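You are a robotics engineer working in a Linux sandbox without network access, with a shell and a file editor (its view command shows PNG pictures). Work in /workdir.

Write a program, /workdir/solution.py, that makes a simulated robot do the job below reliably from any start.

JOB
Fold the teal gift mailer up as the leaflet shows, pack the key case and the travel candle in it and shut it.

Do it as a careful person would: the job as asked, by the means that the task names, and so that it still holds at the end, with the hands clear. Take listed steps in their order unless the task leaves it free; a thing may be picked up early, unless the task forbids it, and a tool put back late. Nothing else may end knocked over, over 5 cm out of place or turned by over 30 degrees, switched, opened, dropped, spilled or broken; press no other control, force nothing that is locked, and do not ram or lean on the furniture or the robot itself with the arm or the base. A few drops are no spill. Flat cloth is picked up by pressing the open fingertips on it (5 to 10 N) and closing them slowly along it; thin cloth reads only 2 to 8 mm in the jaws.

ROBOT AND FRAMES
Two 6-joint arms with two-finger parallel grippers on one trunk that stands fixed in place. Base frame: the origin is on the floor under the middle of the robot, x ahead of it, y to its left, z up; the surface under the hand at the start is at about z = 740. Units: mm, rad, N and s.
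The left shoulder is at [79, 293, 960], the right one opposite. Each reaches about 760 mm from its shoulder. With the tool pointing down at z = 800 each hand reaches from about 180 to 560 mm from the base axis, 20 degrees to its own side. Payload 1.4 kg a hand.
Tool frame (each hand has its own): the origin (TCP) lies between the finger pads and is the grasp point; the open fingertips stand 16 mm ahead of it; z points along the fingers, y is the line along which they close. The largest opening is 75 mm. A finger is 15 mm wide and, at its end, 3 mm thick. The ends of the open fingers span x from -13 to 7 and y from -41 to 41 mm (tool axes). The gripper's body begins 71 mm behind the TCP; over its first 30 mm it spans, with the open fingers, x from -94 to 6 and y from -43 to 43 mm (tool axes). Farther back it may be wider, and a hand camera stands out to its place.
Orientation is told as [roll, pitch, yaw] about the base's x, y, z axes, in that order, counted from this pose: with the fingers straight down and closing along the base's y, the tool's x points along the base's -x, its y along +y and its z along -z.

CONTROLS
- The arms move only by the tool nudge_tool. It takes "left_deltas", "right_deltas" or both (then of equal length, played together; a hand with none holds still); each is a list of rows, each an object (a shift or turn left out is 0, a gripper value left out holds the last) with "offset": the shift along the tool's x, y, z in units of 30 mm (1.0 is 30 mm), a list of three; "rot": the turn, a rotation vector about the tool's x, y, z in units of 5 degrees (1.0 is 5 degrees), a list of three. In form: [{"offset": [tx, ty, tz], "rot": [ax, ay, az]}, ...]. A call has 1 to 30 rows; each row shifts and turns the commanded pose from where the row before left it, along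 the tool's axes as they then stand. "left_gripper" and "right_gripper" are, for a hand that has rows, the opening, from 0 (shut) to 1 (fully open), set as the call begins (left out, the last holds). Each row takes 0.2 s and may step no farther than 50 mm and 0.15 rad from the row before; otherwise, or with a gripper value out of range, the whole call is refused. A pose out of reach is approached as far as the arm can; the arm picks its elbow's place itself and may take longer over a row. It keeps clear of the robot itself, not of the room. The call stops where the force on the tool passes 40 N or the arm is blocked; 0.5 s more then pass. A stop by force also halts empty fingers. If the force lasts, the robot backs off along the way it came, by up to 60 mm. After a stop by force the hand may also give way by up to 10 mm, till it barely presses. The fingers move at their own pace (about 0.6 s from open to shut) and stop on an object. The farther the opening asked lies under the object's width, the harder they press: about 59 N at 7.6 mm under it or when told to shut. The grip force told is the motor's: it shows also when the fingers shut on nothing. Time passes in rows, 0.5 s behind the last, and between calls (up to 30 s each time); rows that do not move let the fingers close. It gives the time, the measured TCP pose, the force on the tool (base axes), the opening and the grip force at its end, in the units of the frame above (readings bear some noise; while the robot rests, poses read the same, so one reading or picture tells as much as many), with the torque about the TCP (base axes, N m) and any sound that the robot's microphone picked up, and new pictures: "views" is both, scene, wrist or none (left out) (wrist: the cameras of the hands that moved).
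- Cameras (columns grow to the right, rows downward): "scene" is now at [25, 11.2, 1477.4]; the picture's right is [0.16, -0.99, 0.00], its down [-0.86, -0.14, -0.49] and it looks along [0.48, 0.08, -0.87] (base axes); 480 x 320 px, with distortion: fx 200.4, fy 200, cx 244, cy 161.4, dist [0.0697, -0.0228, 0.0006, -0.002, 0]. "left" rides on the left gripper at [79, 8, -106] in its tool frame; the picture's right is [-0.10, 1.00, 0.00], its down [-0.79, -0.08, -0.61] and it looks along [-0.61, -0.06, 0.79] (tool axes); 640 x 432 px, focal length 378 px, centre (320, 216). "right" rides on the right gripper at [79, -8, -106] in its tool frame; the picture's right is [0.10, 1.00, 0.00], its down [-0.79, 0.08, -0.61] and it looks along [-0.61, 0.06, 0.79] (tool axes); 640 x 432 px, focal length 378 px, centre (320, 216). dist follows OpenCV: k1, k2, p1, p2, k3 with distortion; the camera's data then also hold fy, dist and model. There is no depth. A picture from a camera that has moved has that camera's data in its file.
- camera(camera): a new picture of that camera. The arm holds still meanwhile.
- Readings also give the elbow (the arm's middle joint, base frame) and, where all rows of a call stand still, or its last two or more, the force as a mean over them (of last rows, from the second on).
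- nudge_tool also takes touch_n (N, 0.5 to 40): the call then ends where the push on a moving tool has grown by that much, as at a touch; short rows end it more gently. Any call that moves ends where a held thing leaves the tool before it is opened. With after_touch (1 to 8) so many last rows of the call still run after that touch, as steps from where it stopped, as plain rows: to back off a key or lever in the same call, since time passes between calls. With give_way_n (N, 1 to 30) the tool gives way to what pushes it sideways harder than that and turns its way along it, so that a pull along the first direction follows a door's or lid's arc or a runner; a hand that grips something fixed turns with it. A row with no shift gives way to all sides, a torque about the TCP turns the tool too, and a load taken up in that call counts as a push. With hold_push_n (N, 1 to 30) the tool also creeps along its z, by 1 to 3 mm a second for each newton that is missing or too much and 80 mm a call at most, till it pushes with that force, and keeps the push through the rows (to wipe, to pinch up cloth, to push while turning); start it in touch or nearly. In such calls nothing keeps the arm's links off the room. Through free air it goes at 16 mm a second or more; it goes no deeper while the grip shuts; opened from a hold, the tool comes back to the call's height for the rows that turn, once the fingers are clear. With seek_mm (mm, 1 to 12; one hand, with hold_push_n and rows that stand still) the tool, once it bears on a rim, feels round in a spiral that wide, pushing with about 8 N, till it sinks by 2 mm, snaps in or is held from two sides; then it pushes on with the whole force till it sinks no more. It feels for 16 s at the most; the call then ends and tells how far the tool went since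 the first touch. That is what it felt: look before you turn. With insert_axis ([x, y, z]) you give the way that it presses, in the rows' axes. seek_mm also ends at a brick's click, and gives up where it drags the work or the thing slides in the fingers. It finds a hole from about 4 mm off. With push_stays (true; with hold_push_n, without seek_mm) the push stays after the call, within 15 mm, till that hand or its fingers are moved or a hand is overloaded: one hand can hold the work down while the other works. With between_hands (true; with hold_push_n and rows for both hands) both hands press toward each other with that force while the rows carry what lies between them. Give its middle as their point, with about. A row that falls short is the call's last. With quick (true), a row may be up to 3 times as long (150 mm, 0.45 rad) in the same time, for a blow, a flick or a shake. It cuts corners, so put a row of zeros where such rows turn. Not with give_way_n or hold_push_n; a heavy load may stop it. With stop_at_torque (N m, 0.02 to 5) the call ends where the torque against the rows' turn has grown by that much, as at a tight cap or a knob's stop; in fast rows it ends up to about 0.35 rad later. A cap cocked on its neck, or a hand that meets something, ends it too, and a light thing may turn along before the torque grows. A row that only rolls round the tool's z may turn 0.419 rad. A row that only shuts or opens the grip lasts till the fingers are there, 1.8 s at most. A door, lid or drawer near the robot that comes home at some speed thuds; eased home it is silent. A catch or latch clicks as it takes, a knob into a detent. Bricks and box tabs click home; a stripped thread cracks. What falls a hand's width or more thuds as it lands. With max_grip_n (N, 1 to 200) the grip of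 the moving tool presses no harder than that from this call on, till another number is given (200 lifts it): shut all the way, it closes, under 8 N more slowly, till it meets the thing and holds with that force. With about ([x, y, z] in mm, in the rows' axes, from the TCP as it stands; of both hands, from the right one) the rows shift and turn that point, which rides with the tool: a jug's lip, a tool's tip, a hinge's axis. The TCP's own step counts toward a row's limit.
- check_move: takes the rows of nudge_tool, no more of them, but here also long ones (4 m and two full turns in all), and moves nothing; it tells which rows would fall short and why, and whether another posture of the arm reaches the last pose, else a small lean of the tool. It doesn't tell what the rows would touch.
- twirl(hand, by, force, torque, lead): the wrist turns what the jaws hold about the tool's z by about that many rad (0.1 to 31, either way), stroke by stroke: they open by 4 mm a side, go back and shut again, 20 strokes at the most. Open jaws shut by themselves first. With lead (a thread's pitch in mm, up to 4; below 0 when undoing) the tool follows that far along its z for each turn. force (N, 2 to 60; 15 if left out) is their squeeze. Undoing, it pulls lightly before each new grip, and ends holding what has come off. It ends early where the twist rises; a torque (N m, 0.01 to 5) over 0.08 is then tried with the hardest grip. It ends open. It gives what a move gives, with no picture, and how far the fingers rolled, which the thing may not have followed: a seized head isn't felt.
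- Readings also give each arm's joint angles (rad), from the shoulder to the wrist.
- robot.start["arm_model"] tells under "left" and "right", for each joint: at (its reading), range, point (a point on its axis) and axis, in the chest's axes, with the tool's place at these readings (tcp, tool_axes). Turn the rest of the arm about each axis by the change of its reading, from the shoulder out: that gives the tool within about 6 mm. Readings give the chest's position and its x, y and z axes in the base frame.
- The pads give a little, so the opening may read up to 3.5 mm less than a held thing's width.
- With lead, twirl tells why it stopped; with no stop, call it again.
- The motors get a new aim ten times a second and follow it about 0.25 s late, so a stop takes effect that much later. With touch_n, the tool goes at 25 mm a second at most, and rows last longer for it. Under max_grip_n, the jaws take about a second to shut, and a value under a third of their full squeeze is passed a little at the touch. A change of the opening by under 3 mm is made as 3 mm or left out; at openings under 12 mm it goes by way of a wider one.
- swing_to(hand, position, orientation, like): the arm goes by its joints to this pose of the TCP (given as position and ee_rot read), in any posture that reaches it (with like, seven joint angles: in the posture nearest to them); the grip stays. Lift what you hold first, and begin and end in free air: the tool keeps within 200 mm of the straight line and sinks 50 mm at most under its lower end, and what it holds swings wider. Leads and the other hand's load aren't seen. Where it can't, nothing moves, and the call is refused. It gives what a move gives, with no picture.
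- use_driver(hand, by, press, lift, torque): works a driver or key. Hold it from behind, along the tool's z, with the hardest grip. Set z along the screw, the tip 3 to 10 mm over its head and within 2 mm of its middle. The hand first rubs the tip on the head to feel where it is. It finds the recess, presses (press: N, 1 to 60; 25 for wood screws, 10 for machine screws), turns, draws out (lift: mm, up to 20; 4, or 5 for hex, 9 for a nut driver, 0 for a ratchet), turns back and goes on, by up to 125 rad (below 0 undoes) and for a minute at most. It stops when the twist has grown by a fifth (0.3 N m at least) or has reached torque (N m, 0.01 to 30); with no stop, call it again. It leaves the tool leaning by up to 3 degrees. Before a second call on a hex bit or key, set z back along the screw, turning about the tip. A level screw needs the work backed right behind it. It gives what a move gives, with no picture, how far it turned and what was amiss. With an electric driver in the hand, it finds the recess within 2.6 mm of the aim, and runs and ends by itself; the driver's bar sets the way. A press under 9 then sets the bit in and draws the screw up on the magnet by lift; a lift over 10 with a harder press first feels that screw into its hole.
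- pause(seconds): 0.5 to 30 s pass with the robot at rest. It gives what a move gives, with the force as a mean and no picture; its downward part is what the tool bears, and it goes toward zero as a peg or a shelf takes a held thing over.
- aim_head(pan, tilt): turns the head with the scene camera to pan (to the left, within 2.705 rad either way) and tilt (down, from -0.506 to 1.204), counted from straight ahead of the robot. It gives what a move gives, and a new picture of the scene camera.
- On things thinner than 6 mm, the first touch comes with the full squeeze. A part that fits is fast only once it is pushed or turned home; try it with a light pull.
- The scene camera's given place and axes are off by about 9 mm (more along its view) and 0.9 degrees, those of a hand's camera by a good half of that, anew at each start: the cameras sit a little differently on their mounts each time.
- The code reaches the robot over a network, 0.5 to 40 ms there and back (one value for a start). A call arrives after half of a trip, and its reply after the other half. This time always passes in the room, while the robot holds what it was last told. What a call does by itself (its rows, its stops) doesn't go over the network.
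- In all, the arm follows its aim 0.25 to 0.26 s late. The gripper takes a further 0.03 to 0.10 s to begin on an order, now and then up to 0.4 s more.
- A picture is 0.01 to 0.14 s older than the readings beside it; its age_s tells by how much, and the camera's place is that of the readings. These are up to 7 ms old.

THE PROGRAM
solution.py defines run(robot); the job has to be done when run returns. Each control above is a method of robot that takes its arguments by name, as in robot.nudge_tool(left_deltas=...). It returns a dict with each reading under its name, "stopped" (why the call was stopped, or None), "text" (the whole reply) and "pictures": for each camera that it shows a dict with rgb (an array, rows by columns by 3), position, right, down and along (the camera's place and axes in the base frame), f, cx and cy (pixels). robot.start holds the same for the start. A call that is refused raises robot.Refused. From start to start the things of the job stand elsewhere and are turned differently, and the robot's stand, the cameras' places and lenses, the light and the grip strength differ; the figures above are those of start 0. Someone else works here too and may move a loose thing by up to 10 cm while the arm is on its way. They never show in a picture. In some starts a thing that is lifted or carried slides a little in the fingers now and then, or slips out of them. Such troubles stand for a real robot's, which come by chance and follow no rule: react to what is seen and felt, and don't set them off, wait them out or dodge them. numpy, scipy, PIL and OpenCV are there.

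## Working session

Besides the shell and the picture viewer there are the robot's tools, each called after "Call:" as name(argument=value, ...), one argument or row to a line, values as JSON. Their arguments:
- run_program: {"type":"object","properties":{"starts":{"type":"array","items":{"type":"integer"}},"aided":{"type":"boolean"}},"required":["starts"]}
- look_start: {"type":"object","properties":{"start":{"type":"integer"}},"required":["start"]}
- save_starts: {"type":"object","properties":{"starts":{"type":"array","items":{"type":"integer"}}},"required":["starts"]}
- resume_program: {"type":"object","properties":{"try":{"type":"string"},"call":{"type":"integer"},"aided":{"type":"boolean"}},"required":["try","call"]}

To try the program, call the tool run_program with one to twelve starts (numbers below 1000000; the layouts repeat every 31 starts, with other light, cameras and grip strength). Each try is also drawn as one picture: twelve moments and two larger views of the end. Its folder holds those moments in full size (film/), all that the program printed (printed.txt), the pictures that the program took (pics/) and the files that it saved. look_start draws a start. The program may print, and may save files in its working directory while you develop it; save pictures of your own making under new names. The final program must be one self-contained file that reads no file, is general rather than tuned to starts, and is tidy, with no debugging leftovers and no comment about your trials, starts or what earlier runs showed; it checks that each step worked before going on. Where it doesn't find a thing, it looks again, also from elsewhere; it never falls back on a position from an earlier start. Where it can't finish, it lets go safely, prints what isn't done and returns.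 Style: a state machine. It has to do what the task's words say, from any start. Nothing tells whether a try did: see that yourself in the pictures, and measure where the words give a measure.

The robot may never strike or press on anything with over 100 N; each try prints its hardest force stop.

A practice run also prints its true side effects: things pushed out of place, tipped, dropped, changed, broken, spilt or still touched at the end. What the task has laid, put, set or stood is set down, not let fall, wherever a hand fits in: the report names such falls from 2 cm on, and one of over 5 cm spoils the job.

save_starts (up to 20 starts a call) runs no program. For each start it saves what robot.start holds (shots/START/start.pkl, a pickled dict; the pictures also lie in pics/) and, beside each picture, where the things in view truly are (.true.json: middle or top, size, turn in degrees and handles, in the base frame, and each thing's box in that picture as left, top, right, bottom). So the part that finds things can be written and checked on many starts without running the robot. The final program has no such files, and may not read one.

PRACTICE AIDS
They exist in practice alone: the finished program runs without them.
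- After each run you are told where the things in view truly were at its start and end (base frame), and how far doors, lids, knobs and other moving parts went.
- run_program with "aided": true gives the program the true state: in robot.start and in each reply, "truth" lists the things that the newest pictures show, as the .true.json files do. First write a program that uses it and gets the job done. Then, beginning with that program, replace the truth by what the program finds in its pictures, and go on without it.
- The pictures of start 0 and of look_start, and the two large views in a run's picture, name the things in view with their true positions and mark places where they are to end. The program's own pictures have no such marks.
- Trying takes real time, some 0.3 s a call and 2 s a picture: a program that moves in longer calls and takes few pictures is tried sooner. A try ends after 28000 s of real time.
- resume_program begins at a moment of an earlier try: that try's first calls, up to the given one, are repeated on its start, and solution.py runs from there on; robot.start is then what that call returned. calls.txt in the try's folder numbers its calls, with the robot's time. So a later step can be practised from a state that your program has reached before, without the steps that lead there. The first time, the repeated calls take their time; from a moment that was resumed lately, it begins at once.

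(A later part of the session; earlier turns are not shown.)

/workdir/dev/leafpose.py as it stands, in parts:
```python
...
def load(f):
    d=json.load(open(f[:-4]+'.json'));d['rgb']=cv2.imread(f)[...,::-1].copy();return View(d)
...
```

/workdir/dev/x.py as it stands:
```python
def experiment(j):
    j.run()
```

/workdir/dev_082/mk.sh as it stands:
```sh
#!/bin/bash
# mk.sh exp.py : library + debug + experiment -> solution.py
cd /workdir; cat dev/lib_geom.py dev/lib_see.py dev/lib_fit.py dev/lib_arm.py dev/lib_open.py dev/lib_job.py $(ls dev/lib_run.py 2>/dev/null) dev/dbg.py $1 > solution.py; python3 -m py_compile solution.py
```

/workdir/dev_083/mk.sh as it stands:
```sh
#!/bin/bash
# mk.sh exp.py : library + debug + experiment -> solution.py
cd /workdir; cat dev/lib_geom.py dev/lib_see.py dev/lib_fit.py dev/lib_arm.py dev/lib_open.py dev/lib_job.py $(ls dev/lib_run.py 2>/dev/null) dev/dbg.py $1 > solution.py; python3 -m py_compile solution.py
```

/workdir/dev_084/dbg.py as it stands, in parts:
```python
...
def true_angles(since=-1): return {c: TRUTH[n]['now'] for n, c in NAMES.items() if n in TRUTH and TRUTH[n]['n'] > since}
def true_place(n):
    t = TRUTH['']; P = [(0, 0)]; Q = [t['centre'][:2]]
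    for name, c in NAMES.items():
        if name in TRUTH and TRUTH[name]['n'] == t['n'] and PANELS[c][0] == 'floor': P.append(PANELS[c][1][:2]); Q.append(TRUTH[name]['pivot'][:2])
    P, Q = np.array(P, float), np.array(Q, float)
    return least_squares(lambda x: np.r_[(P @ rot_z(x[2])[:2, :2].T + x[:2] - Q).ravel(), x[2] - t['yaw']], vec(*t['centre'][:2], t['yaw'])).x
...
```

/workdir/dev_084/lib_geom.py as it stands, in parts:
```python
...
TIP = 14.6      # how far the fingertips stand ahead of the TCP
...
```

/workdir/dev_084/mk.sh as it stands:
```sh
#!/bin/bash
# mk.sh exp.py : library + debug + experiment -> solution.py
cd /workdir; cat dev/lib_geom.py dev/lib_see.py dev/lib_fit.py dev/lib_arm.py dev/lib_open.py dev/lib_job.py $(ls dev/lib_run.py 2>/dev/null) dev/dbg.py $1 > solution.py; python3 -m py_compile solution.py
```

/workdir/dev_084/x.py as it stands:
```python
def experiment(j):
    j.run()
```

View /workdir/v/a.png

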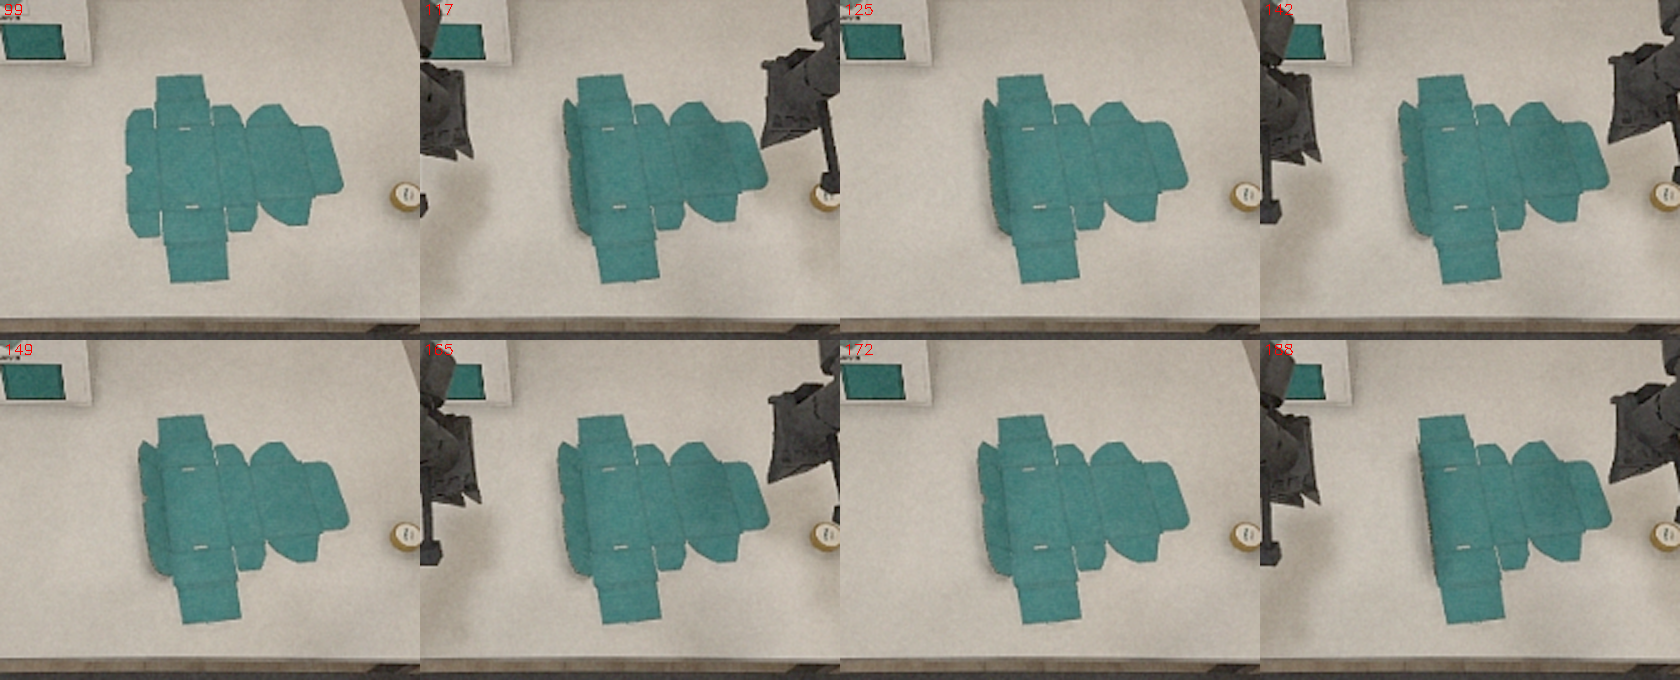

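```bash
cd /workdir; dev/mk.sh dev/x.py; cat dev/report.py; nproc
```

```text
# python3 dev/report.py RUN : end states and item places of all starts of a run
import sys,glob,re
RUN=sys.argv[1]
exec(open('/workdir/dev/dry.py').read())
for d in sorted(glob.glob(f'/workdir/runs/{RUN}_start*'),key=lambda d:int(d.split('start')[1])):
    L,P=pickle.load(open(d+'/log.pkl','rb'));T=open(d+'/trace.txt').read().split('\n');last={};rel={}
    for e in L:
        tr={t['name']:t for t in e['reply'].get('truth') or []};last.update(tr)
        for k in('travel candle','key case'):
            if k in tr and 'teal gift mailer' in tr:
                box=tr['teal gift mailer'];rel[k]=(vec(*tr[k]['centre'])-box['centre'])@rot_z(box['yaw']+90)
    a={n[17:]:t['now'] for n,t in last.items() if 'now' in t}
    tips=[re.search(r'\[(.*?)\]',t)[1].split()[0] for t in T if re.match(r'\d+ \d+s down \[',t) and int(t.split()[0])>min([int(x.split()[1]) for x in T if x.endswith(' pack')]+[9999])]
    beak=[re.findall(r'(?:li|tu)=(\d+)',t) for t in T if 'beak 58' in t or 'beak 59' in t or 'tuck let go' in t]
    clicks=[T[i+1].split()[3] for i,t in enumerate(T) if 'click' in t and 'roll' in T[i+1]]
    print(d.split('start')[1],*(f"{k[0]}={v[0]:.0f},{v[1]:.0f}" for k,v in rel.items()),'tips',*tips,'| lid',a.get('lid'),'tuck',a.get('tuck flap'),'wings',a.get('left lid wing'),a.get('right lid wing'),'beak',*('/'.join(b) for b in beak),'click@',*clicks,'fails',sum(t.startswith('FAIL') for t in T))
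2
```

Call:
run_program(
  starts=[109,102,103,110],
  aided=true,
)

```text
start 109: the program ran to its end; ended at 698 s after 357 calls; force stops 0; side effects: none; picture: runs/085_start109/film.png
truly, at the start (base frame, mm): teal gift mailer middle [434.0, 64.0, 741.0], turned -118.0 degrees; key case middle [450.0, 391.0, 748.0], turned 145.0 degrees; teal gift mailer inside top [438.0, 62.0, 743.0], turned -118.0 degrees; travel candle middle [426.0, -241.0, 749.0], turned -18.0 degrees; teal gift mailer right inner wall middle [349.0, -98.0, 741.0], turned to -0.0 degrees (shut 90.0, open 0.0); teal gift mailer right wall top middle [364.0, -70.0, 741.0], turned to -0.0 degrees (shut 90.0, open 0.0); teal gift mailer right outer wall middle [379.0, -41.0, 741.0], turned to -0.0 degrees (shut 90.0, open 0.0); teal gift mailer left front ear middle [414.0, 196.0, 741.0], turned to -0.0 degrees (shut 90.0, open 0.0); teal gift mailer front wall middle [363.0, 101.0, 741.0], turned to 0.0 degrees (shut 90.0, open 0.0); teal gift mailer right front ear middle [314.0, 6.0, 741.0], turned to -0.0 degrees (shut 90.0, open 0.0); teal gift mailer right back ear middle [455.0, -68.0, 741.0], turned to 0.0 degrees (shut 90.0, open 0.0); teal gift mailer left outer wall middle [489.0, 168.0, 741.0], turned to -0.0 degrees (shut 90.0, open 0.0); teal gift mailer left wall top middle [505.0, 197.0, 741.0], turned to -0.0 degrees (shut 90.0, open 0.0); teal gift mailer left inner wall middle [520.0, 226.0, 741.0], turned to -0.0 degrees (shut 90.0, open 0.0); teal gift mailer right lid wing middle [531.0, -98.0, 741.0], turned to 0.0 degrees (shut 90.0, open 0.0); teal gift mailer back wall middle [506.0, 26.0, 741.0], turned to -0.0 degrees (shut 90.0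, open 0.0)
truly, at the end (base frame, mm): teal gift mailer middle [406.0, -22.0, 741.0], turned -90.0 degrees; key case middle [409.0, 7.0, 751.0], turned -180.0 degrees; teal gift mailer right wall top middle [407.0, -107.0, 800.0], turned to 93.2 degrees (shut 90.0, open 0.0)
truly, parts that move: teal gift mailer right inner wall turns from 90 (shut) to 0 (open) degrees: -0 at the start, -0 to 109.2 on the way, 86.1 at the end; teal gift mailer right wall top turns from 90 (shut) to 0 (open) degrees: -0 at the start, -0 to 93.9 on the way, 93.2 at the end; teal gift mailer right outer wall turns from 90 (shut) to 0 (open) degrees: -0 at the start, -0 to 90.4 on the way, 89.5 at the end; teal gift mailer left front ear turns from 90 (shut) to 0 (open) degrees: -0 at the start, -7.4 to 149.4 on the way, 89.4 at the end; teal gift mailer front wall turns from 90 (shut) to 0 (open) degrees: 0 at the start, 0 to 138.4 on the way, 89.2 at the end; teal gift mailer right front ear turns from 90 (shut) to 0 (open) degrees: -0 at the start, -7.4 to 150.6 on the way, 89.4 at the end; teal gift mailer right back ear turns from 90 (shut) to 0 (open) degrees: 0 at the start, -5.4 to 144.4 on the way, 89.4 at the end; teal gift mailer left outer wall turns from 90 (shut) to 0 (open) degrees: -0 at the start, -0 to 90.4 on the way, 89.6 at the end
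The mailer is folded, packed and shut.

start 102: the program ran to its end; ended at 752 s after 394 calls; force stops 0; side effects: none; picture: runs/085_start102/film.png
truly, at the start (base frame, mm): teal gift mailer middle [386.0, -30.0, 741.0], turned 12.0 degrees; key case middle [453.0, 357.0, 748.0], turned -55.0 degrees; teal gift mailer inside top [385.0, -26.0, 743.0], turned 12.0 degrees; travel candle middle [487.0, -233.0, 749.0], turned -130.0 degrees; teal gift mailer left lid wing middle [257.0, 107.0, 741.0], turned to 0.0 degrees (shut 90.0, open 0.0); teal gift mailer lid middle [354.0, 127.0, 741.0], turned to -0.0 degrees (shut 90.0, open 0.0); teal gift mailer tuck flap middle [338.0, 201.0, 741.0], turned to -0.0 degrees (shut 90.0, open 0.0); teal gift mailer back wall middle [370.0, 50.0, 741.0], turned to -0.0 degrees (shut 90.0, open 0.0); teal gift mailer left back ear middle [265.0, 26.0, 741.0], turned to 0.0 degrees (shut 90.0, open 0.0); teal gift mailer right lid wing middle [450.0, 147.0, 741.0], turned to 0.0 degrees (shut 90.0, open 0.0); teal gift mailer right back ear middle [475.0, 70.0, 741.0], turned to 0.0 degrees (shut 90.0, open 0.0); teal gift mailer left outer wall middle [271.0, -54.0, 741.0], turned to -0.0 degrees (shut 90.0, open 0.0); teal gift mailer left wall top middle [238.0, -61.0, 741.0], turned to -0.0 degrees (shut 90.0, open 0.0); teal gift mailer left inner wall middle [207.0, -67.0, 741.0], turned to -0.0 degrees (shut 90.0, open 0.0); teal gift mailer right outer wall middle [502.0, -6.0, 741.0], turned to -0.0 degrees (shut 90.0, open 0.0); teal gift mailer left front ear middle [297.0, -130.0, 741.0], turned to -0.0 degrees (shut 90.0, open 0.0)
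truly, at the end (base frame, mm): key case middle [393.0, 4.0, 751.0], turned 1.0 degrees
truly, parts that move: teal gift mailer left lid wing turns from 90 (shut) to 0 (open) degrees: 0 at the start, -0.4 to 166.9 on the way, 93.3 at the end; teal gift mailer lid turns from 90 (shut) to 0 (open) degrees: -0 at the start, -7.7 to 91.4 on the way, 91.4 at the end; teal gift mailer tuck flap turns from 90 (shut) to 0 (open) degrees: -0 at the start, -0 to 129 on the way, 88.1 at the end; teal gift mailer back wall turns from 90 (shut) to 0 (open) degrees: -0 at the start, -0 to 137.5 on the way, 91.2 at the end; teal gift mailer left back ear turns from 90 (shut) to 0 (open) degrees: 0 at the start, -1.1 to 139.3 on the way, 89.5 at the end; teal gift mailer right lid wing turns from 90 (shut) to 0 (open) degrees: 0 at the start, -0.7 to 170.7 on the way, 95.4 at the end; teal gift mailer right back ear turns from 90 (shut) to 0 (open) degrees: 0 at the start, -4.2 to 145.8 on the way, 89.4 at the end; teal gift mailer left outer wall turns from 90 (shut) to 0 (open) degrees: -0 at the start, -0 to 90.5 on the way, 89.5 at the end
packing the candle and the key case: the travel candle is no longer there
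The mailer is folded, packed and shut.

start 103: the program ran to its end; ended at 824 s after 432 calls; force stops 0; side effects: none; picture: runs/085_start103/film.png
truly, at the start (base frame, mm): teal gift mailer middle [403.0, -59.0, 741.0], turned 1.0 degrees; key case middle [526.0, 300.0, 748.0], turned 78.0 degrees; teal gift mailer inside top [403.0, -55.0, 743.0], turned 1.0 degrees; travel candle middle [443.0, -235.0, 749.0], turned 97.0 degrees; teal gift mailer left lid wing middle [301.0, 100.0, 741.0], turned to 0.0 degrees (shut 90.0, open 0.0); teal gift mailer lid middle [400.0, 102.0, 741.0], turned to -0.0 degrees (shut 90.0, open 0.0); teal gift mailer tuck flap middle [398.0, 177.0, 741.0], turned to -0.0 degrees (shut 90.0, open 0.0); teal gift mailer left back ear middle [294.0, 19.0, 741.0], turned to 0.0 degrees (shut 90.0, open 0.0); teal gift mailer back wall middle [401.0, 22.0, 741.0], turned to -0.0 degrees (shut 90.0, open 0.0); teal gift mailer right lid wing middle [498.0, 104.0, 741.0], turned to 0.0 degrees (shut 90.0, open 0.0); teal gift mailer left outer wall middle [285.0, -61.0, 741.0], turned to -0.0 degrees (shut 90.0, open 0.0); teal gift mailer left wall top middle [252.0, -62.0, 741.0], turned to -0.0 degrees (shut 90.0, open 0.0); teal gift mailer left inner wall middle [220.0, -62.0, 741.0], turned to -0.0 degrees (shut 90.0, open 0.0); teal gift mailer right back ear middle [509.0, 23.0, 741.0], turned to 0.0 degrees (shut 90.0, open 0.0); teal gift mailer left front ear middle [297.0, -140.0, 741.0], turned to -0.0 degrees (shut 90.0, open 0.0); teal gift mailer right outer wall middle [521.0, -57.0, 741.0], turned to -0.0 degrees (shut 90.0, open 0.0)
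truly, at the end (base frame, mm): key case middle [416.0, -1.0, 751.0], turned 0.0 degrees; teal gift mailer right wall top middle [405.0, -114.0, 801.0], turned to 89.8 degrees (shut 90.0, open 0.0)
truly, parts that move: teal gift mailer left lid wing turns from 90 (shut) to 0 (open) degrees: 0 at the start, -1 to 172 on the way, 96.5 at the end; teal gift mailer lid turns from 90 (shut) to 0 (open) degrees: -0 at the start, -7.8 to 91.5 on the way, 91.4 at the end; teal gift mailer tuck flap turns from 90 (shut) to 0 (open) degrees: -0 at the start, -0 to 122.7 on the way, 88.1 at the end; teal gift mailer left back ear turns from 90 (shut) to 0 (open) degrees: 0 at the start, -1.1 to 144.1 on the way, 89.5 at the end; teal gift mailer back wall turns from 90 (shut) to 0 (open) degrees: -0 at the start, -0 to 137.6 on the way, 91.2 at the end; teal gift mailer right lid wing turns from 90 (shut) to 0 (open) degrees: 0 at the start, -0.3 to 171.3 on the way, 95.4 at the end; teal gift mailer left outer wall turns from 90 (shut) to 0 (open) degrees: -0 at the start, -0 to 90.4 on the way, 89.5 at the end; teal gift mailer left wall top turns from 90 (shut) to 0 (open) degrees: -0 at the start, -0 to 99.3 on the way, 93.9 at the end
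rolling in the right wall: the side wall's tab is not in its slot
packing the candle and the key case: the key case is no longer there
The mailer is folded, packed and shut.

start 110: the program ran to its end; ended at 737 s after 374 calls; force stops 0; side effects: none; picture: runs/085_start110/film.png
truly, at the start (base frame, mm): teal gift mailer middle [502.0, 33.0, 741.0], turned 62.0 degrees; key case middle [428.0, 391.0, 748.0], turned -85.0 degrees; teal gift mailer inside top [498.0, 35.0, 743.0], turned 62.0 degrees; travel candle middle [310.0, -185.0, 749.0], turned 157.0 degrees; teal gift mailer right lid wing middle [407.0, 196.0, 741.0], turned to 0.0 degrees (shut 90.0, open 0.0); teal gift mailer tuck flap middle [294.0, 145.0, 741.0], turned to -0.0 degrees (shut 90.0, open 0.0); teal gift mailer left back ear middle [381.0, -24.0, 741.0], turned to 0.0 degrees (shut 90.0, open 0.0); teal gift mailer left inner wall middle [415.0, -128.0, 741.0], turned to -0.0 degrees (shut 90.0, open 0.0); teal gift mailer lid middle [361.0, 109.0, 741.0], turned to -0.0 degrees (shut 90.0, open 0.0); teal gift mailer left wall top middle [430.0, -100.0, 741.0], turned to -0.0 degrees (shut 90.0, open 0.0); teal gift mailer left lid wing middle [314.0, 23.0, 741.0], turned to 0.0 degrees (shut 90.0, open 0.0); teal gift mailer left outer wall middle [446.0, -71.0, 741.0], turned to -0.0 degrees (shut 90.0, open 0.0); teal gift mailer right back ear middle [483.0, 165.0, 741.0], turned to 0.0 degrees (shut 90.0, open 0.0); teal gift mailer back wall middle [430.0, 71.0, 741.0], turned to -0.0 degrees (shut 90.0, open 0.0); teal gift mailer left front ear middle [521.0, -100.0, 741.0], turned to -0.0 degrees (shut 90.0, open 0.0); teal gift mailer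 right outer wall middle [558.0, 137.0, 741.0], turned to -0.0 degrees (shut 90.0, open 0.0)
truly, at the end (base frame, mm): key case middle [406.0, 13.0, 751.0], turned -178.0 degrees
truly, parts that move: teal gift mailer right lid wing turns from 90 (shut) to 0 (open) degrees: 0 at the start, -0.2 to 169.7 on the way, 95.8 at the end; teal gift mailer tuck flap turns from 90 (shut) to 0 (open) degrees: -0 at the start, -0 to 123.3 on the way, 88.2 at the end; teal gift mailer left back ear turns from 90 (shut) to 0 (open) degrees: 0 at the start, -1.1 to 140.3 on the way, 89.5 at the end; teal gift mailer left inner wall turns from 90 (shut) to 0 (open) degrees: -0 at the start, -0 to 110.7 on the way, 85.5 at the end; teal gift mailer lid turns from 90 (shut) to 0 (open) degrees: -0 at the start, -7.1 to 91.4 on the way, 91.4 at the end; teal gift mailer left wall top turns from 90 (shut) to 0 (open) degrees: -0 at the start, -0 to 99.4 on the way, 93.8 at the end; teal gift mailer left lid wing turns from 90 (shut) to 0 (open) degrees: 0 at the start, -0.9 to 166.4 on the way, 93.2 at the end; teal gift mailer left outer wall turns from 90 (shut) to 0 (open) degrees: -0 at the start, -0 to 90.5 on the way, 89.5 at the end
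The mailer is folded, packed and shut.
```

```bash
cd /workdir; cp solution_084.py solution.py; awk '/== .* right_wall/{f=1} /== .* left_wall/{f=0} f' runs/085_start103/trace.txt | cut -c1-210
```

```text
== 147 right_wall
149 362s fit [424.1  -1.  -90.8] 0.82 fr=79 ba=72 feL=92 beL=84 feR=90 beR=83 | [430.4  -6.  -91.6] 
156 377s under [-26.  200.1  15.9] fr=79 ba=72 feL=92 beL=84 oR=8 tR=5 iR=4 feR=90 beR=83 | [430.4  -5.8 -91.7] 
157 380s upright fr=79 ba=72 feL=92 beL=84 oR=76 tR=8 iR=7 feR=90 beR=84 | [430.4  -5.8 -91.7] 
158 382s let go fr=79 ba=72 feL=92 beL=84 oR=34 feR=90 beR=83 | [430.4  -5.8 -91.7] 
160 385s fit [424.2  -0.5 -90.7] 0.98 71 35 feL=92 beL=84 oR=34 feR=90 beR=83 | [430.3  -6.  -91.7] 
162 390s round lid [85.7 66.6 97.5] [85.8 67.  98.4] ba=72 feL=92 beL=84 oR=34 | [430.4  -5.9 -91.6] 
163 393s pinched 2.30 ba=71 feL=92 beL=84 oR=34 | [430.6  -5.1 -91.7] 
164 396s lid held [48.2 68.1 99.6] fr=79 ba=90 feL=92 beL=84 | [428.3  -4.5 -91.3] 
165 396s fit [422.4   0.5 -90.4] 0.95 fr=79 ba=90 feL=92 beL=84 | [428.3  -4.5 -91.3] 
166 399s nudged [-59.6  50.5  48.4] fr=90 ba=90 feL=92 beL=84 oR=33 feR=90 beR=83 | [428.   -4.6 -91.3] 
167 401s free fr=82 ba=90 feL=92 beL=84 oR=33 feR=90 | [427.8  -4.6 -91.3] 
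169 406s upright ba=90 feL=92 beL=84 oR=89 tR=5 iR=4 feR=90 beR=89 | [427.7  -4.9 -91.1] 
170 408s rolled [-18.8  46.4  88.4] fr=82 ba=90 beL=84 oR=90 tR=50 iR=14 feR=90 beR=90 | [427.7  -4.7 -91.3] 
171 410s rolled [-17.9  41.   56. ] fr=82 ba=90 beL=84 oR=90 tR=85 iR=18 feR=90 beR=90 | [427.7  -4.7 -91.3] 
172 411s down [-18.3  43.4  43.6] fr=83 ba=90 beL=84 oR=90 tR=88 iR=31 feR=90 beR=90 | [427.7  -4.7 -91.3] 
173 412s closing [-13.5  42.9  35.8] 48.10 fr=83 ba=90 beL=84 oR=90 tR=90 iR=37 feR=90 beR=90 | [427.7  -5.  -91.1] 
174 414s closing [-11.1  50.4  26.3] 39.50 fr=84 ba=90 beL=84 oR=90 tR=91 iR=50 feR=90 beR=90 | [428.3  -4.7 -91.5] 
175 415s closing [-9.9 58.8 24. ] 31.70 fr=84 ba=90 beL=84 oR=90 tR=92 iR=59 feR=90 beR=90 | [428.2  -4.  -91.3] 
177 417s closing [-9.  74.7 26. ] 15.60 fr=82 ba=91 beL=84 oR=89 tR=75 iR=96 feR=89 beR=89 | [428.2  -4.  -91.3] 1
178 419s roll 7 [-7.6 75.3 26.2] 16.40 fr=82 ba=91 beL=84 oR=90 tR=71 iR=101 feR=90 beR=91 | [429.3  -4.7 -90.8] 1
179 420s roll 11 [-8.2 78.4 23.5] 15.60 fr=82 ba=91 beL=84 oR=90 tR=69 iR=108 feR=90 beR=91 | [429.3  -5.  -90.1] 
180 421s roll 14 [-8.6 80.4 21.9] 16.10 fr=82 ba=91 beL=84 oR=90 tR=74 iR=106 feR=90 beR=90 | [429.4  -4.7 -90.3] 
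attempt 181 stopped in row 3 (right hand): the arm was blocked; the commanded pose is now the measured one
181 423s roll 17 [-4.7 73.3 27.2] 13.30 fr=82 ba=91 beL=84 wL=2 oR=90 tR=67 iR=113 feR=90 beR=90 | [435.2   0.5 -91.9] 1
182 425s out fr=82 ba=90 beL=84 oR=52 tR=52 iR=60 feR=86 beR=86 | [430.7  -6.  -91.1] 1
183 426s open fr=82 ba=81 feL=92 beL=84 oR=52 tR=52 iR=60 feR=86 beR=83 | [430.6  -5.5 -90.9] 
184 428s away fr=82 ba=81 oR=52 tR=52 iR=60 feR=86 beR=83 | [429.6  -5.  -90.2] 
186 431s fit [423.4   0.7 -89.5] 0.90 80 50 fr=82 feL=92 beL=84 oR=52 iR=60 feR=86 beR=83 | [429.6  -5.1 -90.2] 
FAIL 186 the side wall's tab is not in its slot
== 192 right_wall
193 442s fit [421.4   1.5 -90.2] 0.94 79 49 20  | [430.  -5. -90.] 
197 449s round lid [ 71.1  65.2 101.1] [ 71.9  67.  102.3] fr=82 ba=81 feL=92 beL=84 beR=83 | [429.7  -5.  -90.1] 
198 453s pinched 2.30 fr=82 ba=78 feL=92 beL=84 beR=83 | [426.6  -5.  -91. ] 
199 454s lid held [ 47.1  66.8 101.5] fr=82 ba=89 li=2 feL=92 beL=84 beR=85 | [423.4  -2.5 -90.9] 
200 454s fit [417.9   3.3 -90. ] 0.97 fr=82 ba=89 li=2 feL=92 beL=84 beR=85 | [423.4  -2.5 -90.9] 
201 459s nudged [-65.3  58.9  41.8] fr=88 ba=89 li=2 feL=92 beL=84 oR=51 iR=60 feR=86 beR=85 | [423.4  -2.6 -90.9] 
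202 461s free fr=82 ba=89 li=2 feL=92 beL=84 oR=51 iR=60 feR=86 | [423.4  -2.6 -90.9] 
203 465s upright again [-12.6  90.9  47.9] fr=82 ba=89 li=2 feL=92 beL=84 oR=90 iR=60 feR=90 beR=90 | [422.7  -2.2 -91.1] 
204 466s narrowed [-15.3  93.   44.7] fr=82 ba=88 li=3 feL=92 beL=84 wL=2 oR=86 iR=60 feR=90 beR=89 | [421.2  -0.5 -91.9] 
205 468s down [-15.3  45.7  42.2] fr=83 ba=88 li=3 feL=92 beL=84 wL=2 oR=84 iR=75 feR=89 beR=89 | [421.2  -0.7 -91.9] 
206 469s closing [-17.7  51.9  26.7] 47.10 fr=82 ba=88 li=3 feL=92 beL=84 oR=87 iR=84 feR=89 beR=89 | [421.4  -0.7 -91.7] 
207 470s closing [-19.5  59.2  16.3] 42.10 fr=82 ba=88 li=3 feL=92 beL=84 oR=88 iR=87 feR=89 beR=89 | [421.4  -0.7 -91.7] 
208 472s closing [-16.7  65.5  14.2] 32.00 fr=82 ba=88 li=3 feL=92 beL=84 oR=89 iR=91 feR=89 beR=89 | [421.7  -1.  -91.1] 
209 473s closing [-12.9  75.4  22.3] 17.20 fr=82 ba=88 li=3 feL=92 beL=84 oR=89 iR=100 feR=89 beR=89 | [422.6  -1.7 -90.9] 
210 475s roll 7 [-11.9  77.7  21.8] 16.90 fr=82 ba=88 li=3 feL=92 beL=84 oR=90 iR=107 feR=90 beR=90 | [423.3  -1.7 -90.8] 
211 476s roll 11 [-11.9  79.9  20. ] 17.40 fr=82 ba=88 li=3 feL=92 beL=84 oR=90 iR=109 feR=90 beR=90 | [423.3  -1.7 -90.8] 
213 478s roll 14 [-12.1  80.4  18.7] 17.40 fr=82 ba=88 li=3 feL=92 beL=84 oR=90 iR=104 feR=90 beR=90 | [423.3  -1.7 -90.8] 
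214 480s roll 17 [-12.1  80.9  18. ] 18.50 fr=82 ba=88 li=3 feL=92 beL=84 oR=90 iR=104 feR=90 beR=90 | [423.3  -1.7 -90.8] 
215 481s roll 20 [-12.   81.5  17.5] 19.20 fr=82 ba=88 li=3 feL=92 beL=84 oR=90 iR=103 feR=90 beR=90 | [423.3  -1.7 -90.8] 
217 484s roll 12 [-13.4  80.4  14.8] 16.40 fr=82 ba=88 li=3 feL=92 beL=84 oR=90 iR=103 feR=90 beR=90 | [423.3  -1.7 -90.8] 
218 486s roll 19 [-14.4  81.2  12.5] 19.00 fr=82 ba=88 li=3 feL=92 beL=84 oR=90 iR=102 feR=90 beR=90 | [423.3  -1.7 -90.8] 
219 488s out fr=82 ba=88 li=3 feL=92 beL=84 oR=90 iR=101 feR=90 beR=89 | [422.7  -1.5 -90.6] 
220 490s open fr=82 ba=88 feL=92 beL=84 oR=90 iR=101 feR=90 beR=89 | [422.7  -1.5 -90.6] 
221 491s away fr=82 ba=88 oR=90 iR=101 feR=90 beR=89 | [422.7  -1.5 -90.6] 
223 494s fit [417.5   3.8 -89.8] 0.94 88 90 feL=92 beL=84 oR=90 tR=78 iR=101 feR=90 beR=89 | [423.   -1.3 -90.7] 
   SOUND 226 heard: click
226 500s pressed 8 [-10.   84.   62.4] fr=82 ba=88 oR=90 tR=81 iR=98 feR=90 beR=89 | [422.7  -1.5 -90.6] 
227 501s pressed 15 [-10.1  84.4  61.1] fr=83 ba=88 oR=90 tR=86 iR=94 feR=89 beR=89 | [422.7  -1.5 -90.6] 
228 502s pressed 21 [-10.7  84.1  59.9] fr=83 ba=88 oR=90 tR=89 iR=90 feR=89 beR=89 | [422.7  -1.5 -90.6] 
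231 508s fit [417.8   3.9 -89.7] 0.97 88 89 feL=92 beL=84 oR=90 tR=91 iR=89 feR=89 beR=89 | [423.   -1.3 -90.7] 
```

```bash
cd /workdir; awk '/== .* front_wall/{f=1} /== .* back_wall/{f=0} f' runs/085_start109/trace.txt | cut -c1-200; grep -h calibrated runs/085_start109/trace.txt | cut -c1-200; for d in runs/076_start* runs/078_start* runs/083_start* runs/085_start*; do echo -n "$(basename $d): "; awk '/== .* front_wall/{f=1} /== .* back_wall/{f=0} f' $d/trace.txt | grep -E ' (over|fit) ' | sed -E 's/.*(over \[[^]]*\]).*/\1/; s/.* fit .*fr=([0-9]+).*/fr=\1/' | tr '\n' ' '; echo; done
```

```text
== 79 front_wall
85 139s under [-41.7 100.3  15.7] ba=4 li=4 | [ 474.   -29.1 -178.8] 7
86 143s held fr=10 | [ 474.   -29.6 -178.6] 
87 146s half fr=36 | [ 474.   -29.6 -178.6] 
89 153s over [-42.4  16.8  35.6] fr=137 feL=-4 feR=-4 | [ 473.8  -29.6 -178.3] 
91 177s free fr=82 | [ 473.8  -29.8 -178.5] 
93 180s fit [ 470.   -31.6 -178.6] 0.98 81 fr=82 | [ 473.5  -29.6 -178.3] 
22 30s calibrated [3, 3] [ 434.    60.9 -117.9] 0.50  | [ 434.   64. -118.] 
79 122s calibrated [5, 5] [ 471.1  -30.8 -178.9] 0.77  | [ 474.  -29. -179.] 
076_start0: over [-45.2  24.4  30.4] fr=82 
076_start1: over [-43.2  22.1  30.8] fr=82 
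076_start11: over [-43.   17.4  34. ] fr=83 
076_start14: over [-43.6  20.5  31.8] fr=82 
076_start19: over [-41.8  15.1  35.9] fr=82 
076_start20: over [-43.2  22.9  31.3] fr=82 
076_start21: over [-43.8  18.1  36.1] fr=82 
076_start22: over [-40.9  21.1  33. ] fr=82 
076_start3: over [-43.8  25.5  27.1] fr=83 
076_start5: over [-41.7  21.9  32.7] fr=82 
076_start7: over [-42.3  19.8  33.5] fr=82 
076_start8: over [-43.8  19.2  32.4] fr=82 
078_start12: over [-43.6  20.5  31.9] fr=82 
078_start2: over [-41.4  14.3  36.3] fr=81 
078_start23: over [-44.2  22.4  30.1] fr=82 
078_start24: over [-44.9  20.2  32. ] fr=82 
078_start25: over [-45.8  21.3  30.7] fr=82 
078_start26: over [-41.3  19.1  34.4] fr=82 
078_start27: over [-41.   14.5  36.6] fr=81 
078_start28: over [-45.4  20.5  32.3] fr=83 
078_start29: over [-40.9  21.3  33. ] fr=82 
078_start30: over [-44.   20.7  32.2] fr=82 
078_start4: over [-44.6  20.   32. ] fr=82 
078_start9: over [-45.6  21.6  31.3] fr=83 
083_start35: over [-42.8  22.8  30. ] fr=81 
083_start36: over [-44.4  23.4  31.1] fr=82 
083_start37: over [-42.6  21.5  32.3] fr=82 
083_start38: over [-44.9  21.8  31.8] fr=82 
083_start41: over [-42.3  21.5  29.7] fr=82 
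083_start44: over [-43.7  19.9  32.5] fr=83 
083_start46: over [-41.7  21.4  33.3] fr=82 
083_start47: over [-45.6  21.4  31.5] fr=83 
083_start48: over [-42.4  19.9  32.6] fr=82 
083_start49: over [-44.5  21.2  31.9] fr=82 
083_start54: over [-46.7  23.2  30.3] fr=82 
083_start60: over [-44.1  19.9  32.8] fr=82 
085_start102: over [-45.9  20.8  32.3] fr=83 
085_start103: over [-45.   21.8  30.9] fr=82 
085_start109: over [-42.4  16.8  35.6] fr=82 
085_start110: over [-41.6  16.8  35.5] fr=82 
```

```bash
cd /workdir; cat > dev/x.py <<'E'
def experiment(j):
    r = j.spy.start
    print({k: r[k] for k in r if 'position' in k or 'ee_rot' in k or 'force' in k})
    j.spy.camera(camera='scene'); j.spy.camera(camera='left')
    print(true_angles(), true_place(0))
    print('left tip by reading', j.left.read[0] + TIP * j.left.read[1][:, 2])
E
dev/mk.sh dev/x.py; python3 - <<'E'
exec(open('/workdir/dev/dry.py').read())
L,P=pickle.load(open('/workdir/runs/085_start109/log.pkl','rb'))
e=[e for e in L if e['n']==89][0];r=e['reply'];print({k: r[k] for k in r if 'position' in k or 'ee_rot' in k or 'force' in k})
# aim minus reading, in free air at stand-by, before and after stops
for d in ('078_start29','078_start4','083_start35','085_start103','085_start109'):
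    L,P=pickle.load(open(f'/workdir/runs/{d}/log.pkl','rb'));print(d,[(e['n'],str(e['reply'].get('stopped'))[:60]) for e in L if e['reply'].get('stopped') and 'left the tool' not in e['reply']['stopped']])
    for h in ('left','right'):
        out=[]
        for e in L[:260]:
            r=e['reply']
            if e['name']=='nudge_tool' and h+'_deltas' in e['kw'] and r[h+'_position'][2]>865 and not r.get('stopped') and not e['arms'][h]['goal'][2].any():
                out.append((e['n'],*(e['arms'][h]['sent'][0]-r[h+'_position'])))
        out=np.array(out);print('  ',h,*(f'{a}-{b}:{np.median(out[(out[:,0]>=a)&(out[:,0]<b),1:],0)}' for a,b in((0,30),(60,100),(100,180),(185,260))))
E
```

```text
{'left_position': [426.0, -15.8, 794.9], 'left_ee_rot': [-0.757, -0.208, 0.19], 'left_contact_force': [-4.8, 7.4, 4.4], 'left_grasp_force': 0.1, 'right_position': [421.7, -69.3, 754.6], 'right_ee_rot': [0.441, -0.232, -0.068], 'right_contact_force': [1.5, 0.1, 21.3], 'right_grasp_force': 41.1, 'chest position': [-0.3, 0.2, 959.9]}
078_start29 [(69, 'stopped in row 13 (left hand): the force on the tool passed ')]
   left 0-30:[ 1.2 -1.6 -0.2] 60-100:[ 0.2  1.1 -0.6] 100-180:[-0.   0.4 -0. ] 185-260:[ 2.  -0.9  2.6]
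   right 0-30:[ 2.7 -0.5  1.5] 60-100:[ 2.3 -3.5 -1.1] 100-180:[ 1.4 -2.9  3. ] 185-260:[-2.2  0.4  2.6]
078_start4 [(43, 'stopped in row 13 (right hand): the arm was blocked (hand on')]
   left 0-30:[ 1.1 -0.1 -0.3] 60-100:[-1.2  1.5 -8. ] 100-180:[ 3.2 -1.6  1. ] 185-260:[-1.3 -0.3 -1.6]
   right 0-30:[0.3 0.1 1.1] 60-100:[-2.3 -0.4 -9.8] 100-180:[-2.7 -1.1 -1.7] 185-260:[ 3.2 -1.9 -0.3]
083_start35 [(43, 'stopped in row 13 (right hand): the arm was blocked (hand on')]
   left 0-30:[ 0.9  0.4 -1.1] 60-100:[-1.1 -0.3 -5.6] 100-180:[ 1.5 -1.9  0.7] 185-260:[-1.5  0.8  0.6]
   right 0-30:[ 1.8 -0.8  1.5] 60-100:[-2.8 -1.4 -8.4] 100-180:[-2.8 -0.5 -4.3] 185-260:[ 1.8 -0.2  0.6]
085_start103 [(181, 'stopped in row 3 (right hand): the arm was blocked; the comm')]
   left 0-30:[ 1.2 -0.4  0.3] 60-100:[-0.4  1.8  1.1] 100-180:[1.8 1.7 1.6] 185-260:[2.6 1.9 5.5]
   right 0-30:[ 1.6 -1.5  1.7] 60-100:[-0.1 -0.9 -0.8] 100-180:[ 0.3 -2.2  4.2] 185-260:[-1.7 -0.3  1.3]
085_start109 []
   left 0-30:[0.6 1.6 0. ] 60-100:[ 0.3  0.7 -0. ] 100-180:[ 0.1 -0.2 -0.3] 185-260:[0.1 1.7 0.1]
   right 0-30:[ 2.4 -0.7  2.1] 60-100:[ 2.2 -4.4  0.4] 100-180:[ 0.  -1.5  2.7] 185-260:[-0.6 -1.6 -1.3]
```

Call:
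resume_program(
  try="runs/084_start109",
  call=115,
  aided=true,
)

```text
start 109: the program ran to its end; ended at 228 s after 2 calls; force stops 1, the hardest at 40 N; side effects: gift is still touched; picture: runs/086_start109/film.png
truly, at the start (base frame, mm): teal gift mailer middle [434.0, 64.0, 741.0], turned -118.0 degrees; key case middle [450.0, 391.0, 748.0], turned 145.0 degrees; teal gift mailer inside top [438.0, 62.0, 743.0], turned -118.0 degrees; travel candle middle [426.0, -241.0, 749.0], turned -18.0 degrees; teal gift mailer right inner wall middle [349.0, -98.0, 741.0], turned to -0.0 degrees (shut 90.0, open 0.0); teal gift mailer right wall top middle [364.0, -70.0, 741.0], turned to -0.0 degrees (shut 90.0, open 0.0); teal gift mailer right outer wall middle [379.0, -41.0, 741.0], turned to -0.0 degrees (shut 90.0, open 0.0); teal gift mailer left front ear middle [414.0, 196.0, 741.0], turned to -0.0 degrees (shut 90.0, open 0.0); teal gift mailer front wall middle [363.0, 101.0, 741.0], turned to 0.0 degrees (shut 90.0, open 0.0); teal gift mailer right front ear middle [314.0, 6.0, 741.0], turned to -0.0 degrees (shut 90.0, open 0.0); teal gift mailer right back ear middle [455.0, -68.0, 741.0], turned to 0.0 degrees (shut 90.0, open 0.0); teal gift mailer left outer wall middle [489.0, 168.0, 741.0], turned to -0.0 degrees (shut 90.0, open 0.0); teal gift mailer left wall top middle [505.0, 197.0, 741.0], turned to -0.0 degrees (shut 90.0, open 0.0); teal gift mailer left inner wall middle [520.0, 226.0, 741.0], turned to -0.0 degrees (shut 90.0, open 0.0); teal gift mailer right lid wing middle [531.0, -98.0, 741.0], turned to 0.0 degrees (shut 90.0, open 0.0); teal gift mailer back wall middle [506.0, 26.0, 741.0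], turned to -0.0 degrees (shut 90.0, open 0.0)
truly, at the end (base frame, mm): teal gift mailer middle [474.0, -38.0, 741.0], turned -174.0 degrees; teal gift mailer inside top [475.0, -42.0, 743.0], turned -174.0 degrees; travel candle middle [408.0, -389.0, 749.0], turned -18.0 degrees; teal gift mailer back wall middle [483.0, -119.0, 741.0], turned to 0.0 degrees (shut 90.0, open 0.0); teal gift mailer right front ear middle [360.0, 20.0, 763.0], turned to 0.0 degrees (shut 90.0, open 0.0); teal gift mailer right outer wall middle [357.0, -51.0, 742.0], turned to 0.1 degrees (shut 90.0, open 0.0); teal gift mailer front wall middle [467.0, 32.0, 764.0], turned to 49.1 degrees (shut 90.0, open 0.0); teal gift mailer right back ear middle [376.0, -129.0, 742.0], turned to 0.1 degrees (shut 90.0, open 0.0); teal gift mailer right wall top middle [324.0, -54.0, 742.0], turned to 0.0 degrees (shut 90.0, open 0.0); teal gift mailer right inner wall middle [293.0, -57.0, 742.0], turned to 0.0 degrees (shut 90.0, open 0.0); teal gift mailer right lid wing middle [393.0, -208.0, 742.0], turned to 0.3 degrees (shut 90.0, open 0.0); teal gift mailer lid middle [491.0, -198.0, 741.0], turned to -0.0 degrees (shut 90.0, open 0.0); teal gift mailer left back ear middle [589.0, -106.0, 742.0], turned to 0.0 degrees (shut 90.0, open 0.0); teal gift mailer left front ear middle [574.0, 42.0, 763.0], turned to 0.0 degrees (shut 90.0, open 0.0); teal gift mailer left outer wall middle [592.0, -26.0, 742.0], turned to 0.0 degrees (shut 90.0, open 0.0); teal gift mailer left lid wing middle [589.0, -188.0, 742.0], turned to 0.0 degrees (shut 90.0, open 0.0)
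truly, parts that move: teal gift mailer right inner wall turns from 90 (shut) to 0 (open) degrees: -0 at the start, -0 to -0 on the way, 0 at the end; teal gift mailer right wall top turns from 90 (shut) to 0 (open) degrees: -0 at the start, -0 to -0 on the way, 0 at the end; teal gift mailer right outer wall turns from 90 (shut) to 0 (open) degrees: -0 at the start, -0 to 0.4 on the way, 0.1 at the end; teal gift mailer left front ear turns from 90 (shut) to 0 (open) degrees: -0 at the start, -0 to -0 on the way, 0 at the end; teal gift mailer front wall turns from 90 (shut) to 0 (open) degrees: 0 at the start, 0 to 105.5 on the way, 49.1 at the end; teal gift mailer right front ear turns from 90 (shut) to 0 (open) degrees: -0 at the start, -0 to -0 on the way, 0 at the end; teal gift mailer right back ear turns from 90 (shut) to 0 (open) degrees: 0 at the start, 0 to 0.1 on the way, 0.1 at the end; teal gift mailer left outer wall turns from 90 (shut) to 0 (open) degrees: -0 at the start, -0 to -0 on the way, 0 at the end
{'left_position': [417.8, -29.5, 779.0], 'left_ee_rot': [-0.729, -0.21, 0.253], 'left_contact_force': [-1.0, 2.1, 0.4], 'right_position': [421.8, -73.4, 754.0], 'right_ee_rot': [0.477, -0.206, 0.016], 'right_contact_force': [-0.4, 2.0, 21.6], 'left_grasp_force': 0.1, 'right_grasp_force': 35.9, 'chest position': [-0.3, 0.2, 959.9]}
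{'front': 49.1, 'back': 0.0, 'lid': -0.0, ('outer', -1): 0.0, ('front ear', -1): 0.0, ('back ear', -1): 0.0, ('wing', -1): 0.0, ('outer', 1): 0.1, ('top', 1): 0.0, ('inner', 1): 0.0, ('front ear', 1): 0.0, ('back ear', 1): 0.1, ('wing', 1): 0.3} [ 474.4  -38.2 -174.1]
left tip by reading [422.4 -38.3 768.3]
```

```bash
cd /workdir; cp solution_084.py solution.py; python3 - <<'E'
exec(open('/workdir/dev/dry.py').read())
T=[]
for d in ('076_start8','076_start1','083_start35'):
    L,P=pickle.load(open(f'/workdir/runs/{d}/log.pkl','rb'))
    ps=[p for p in P if p['cam']=='left'][:4]
    print(d,[(p['n'],np.round(p['position'])) for p in ps])
    T.append(np.hstack([cv2.resize((255*(p['rgb'][...,::-1]/255.)**0.8).astype('u1'),None,fx=0.66,fy=0.66,interpolation=cv2.INTER_AREA) for p in ps]))
cv2.imwrite('/workdir/v/a.png',np.vstack(T))
E
```

```text
076_start8 [(4, array([ 301.,  338., 1012.])), (9, array([172.,  22., 986.])), (11, array([213., 144., 900.])), (13, array([281., -13., 933.]))]
076_start1 [(4, array([ 300.,  336., 1012.])), (9, array([237., 118., 984.])), (11, array([214., 137., 900.])), (13, array([345.,  82., 934.]))]
083_start35 [(4, array([ 302.,  337., 1012.])), (9, array([368.,  81., 985.])), (11, array([337.,   3., 897.])), (13, array([411.,  31., 930.]))]
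```

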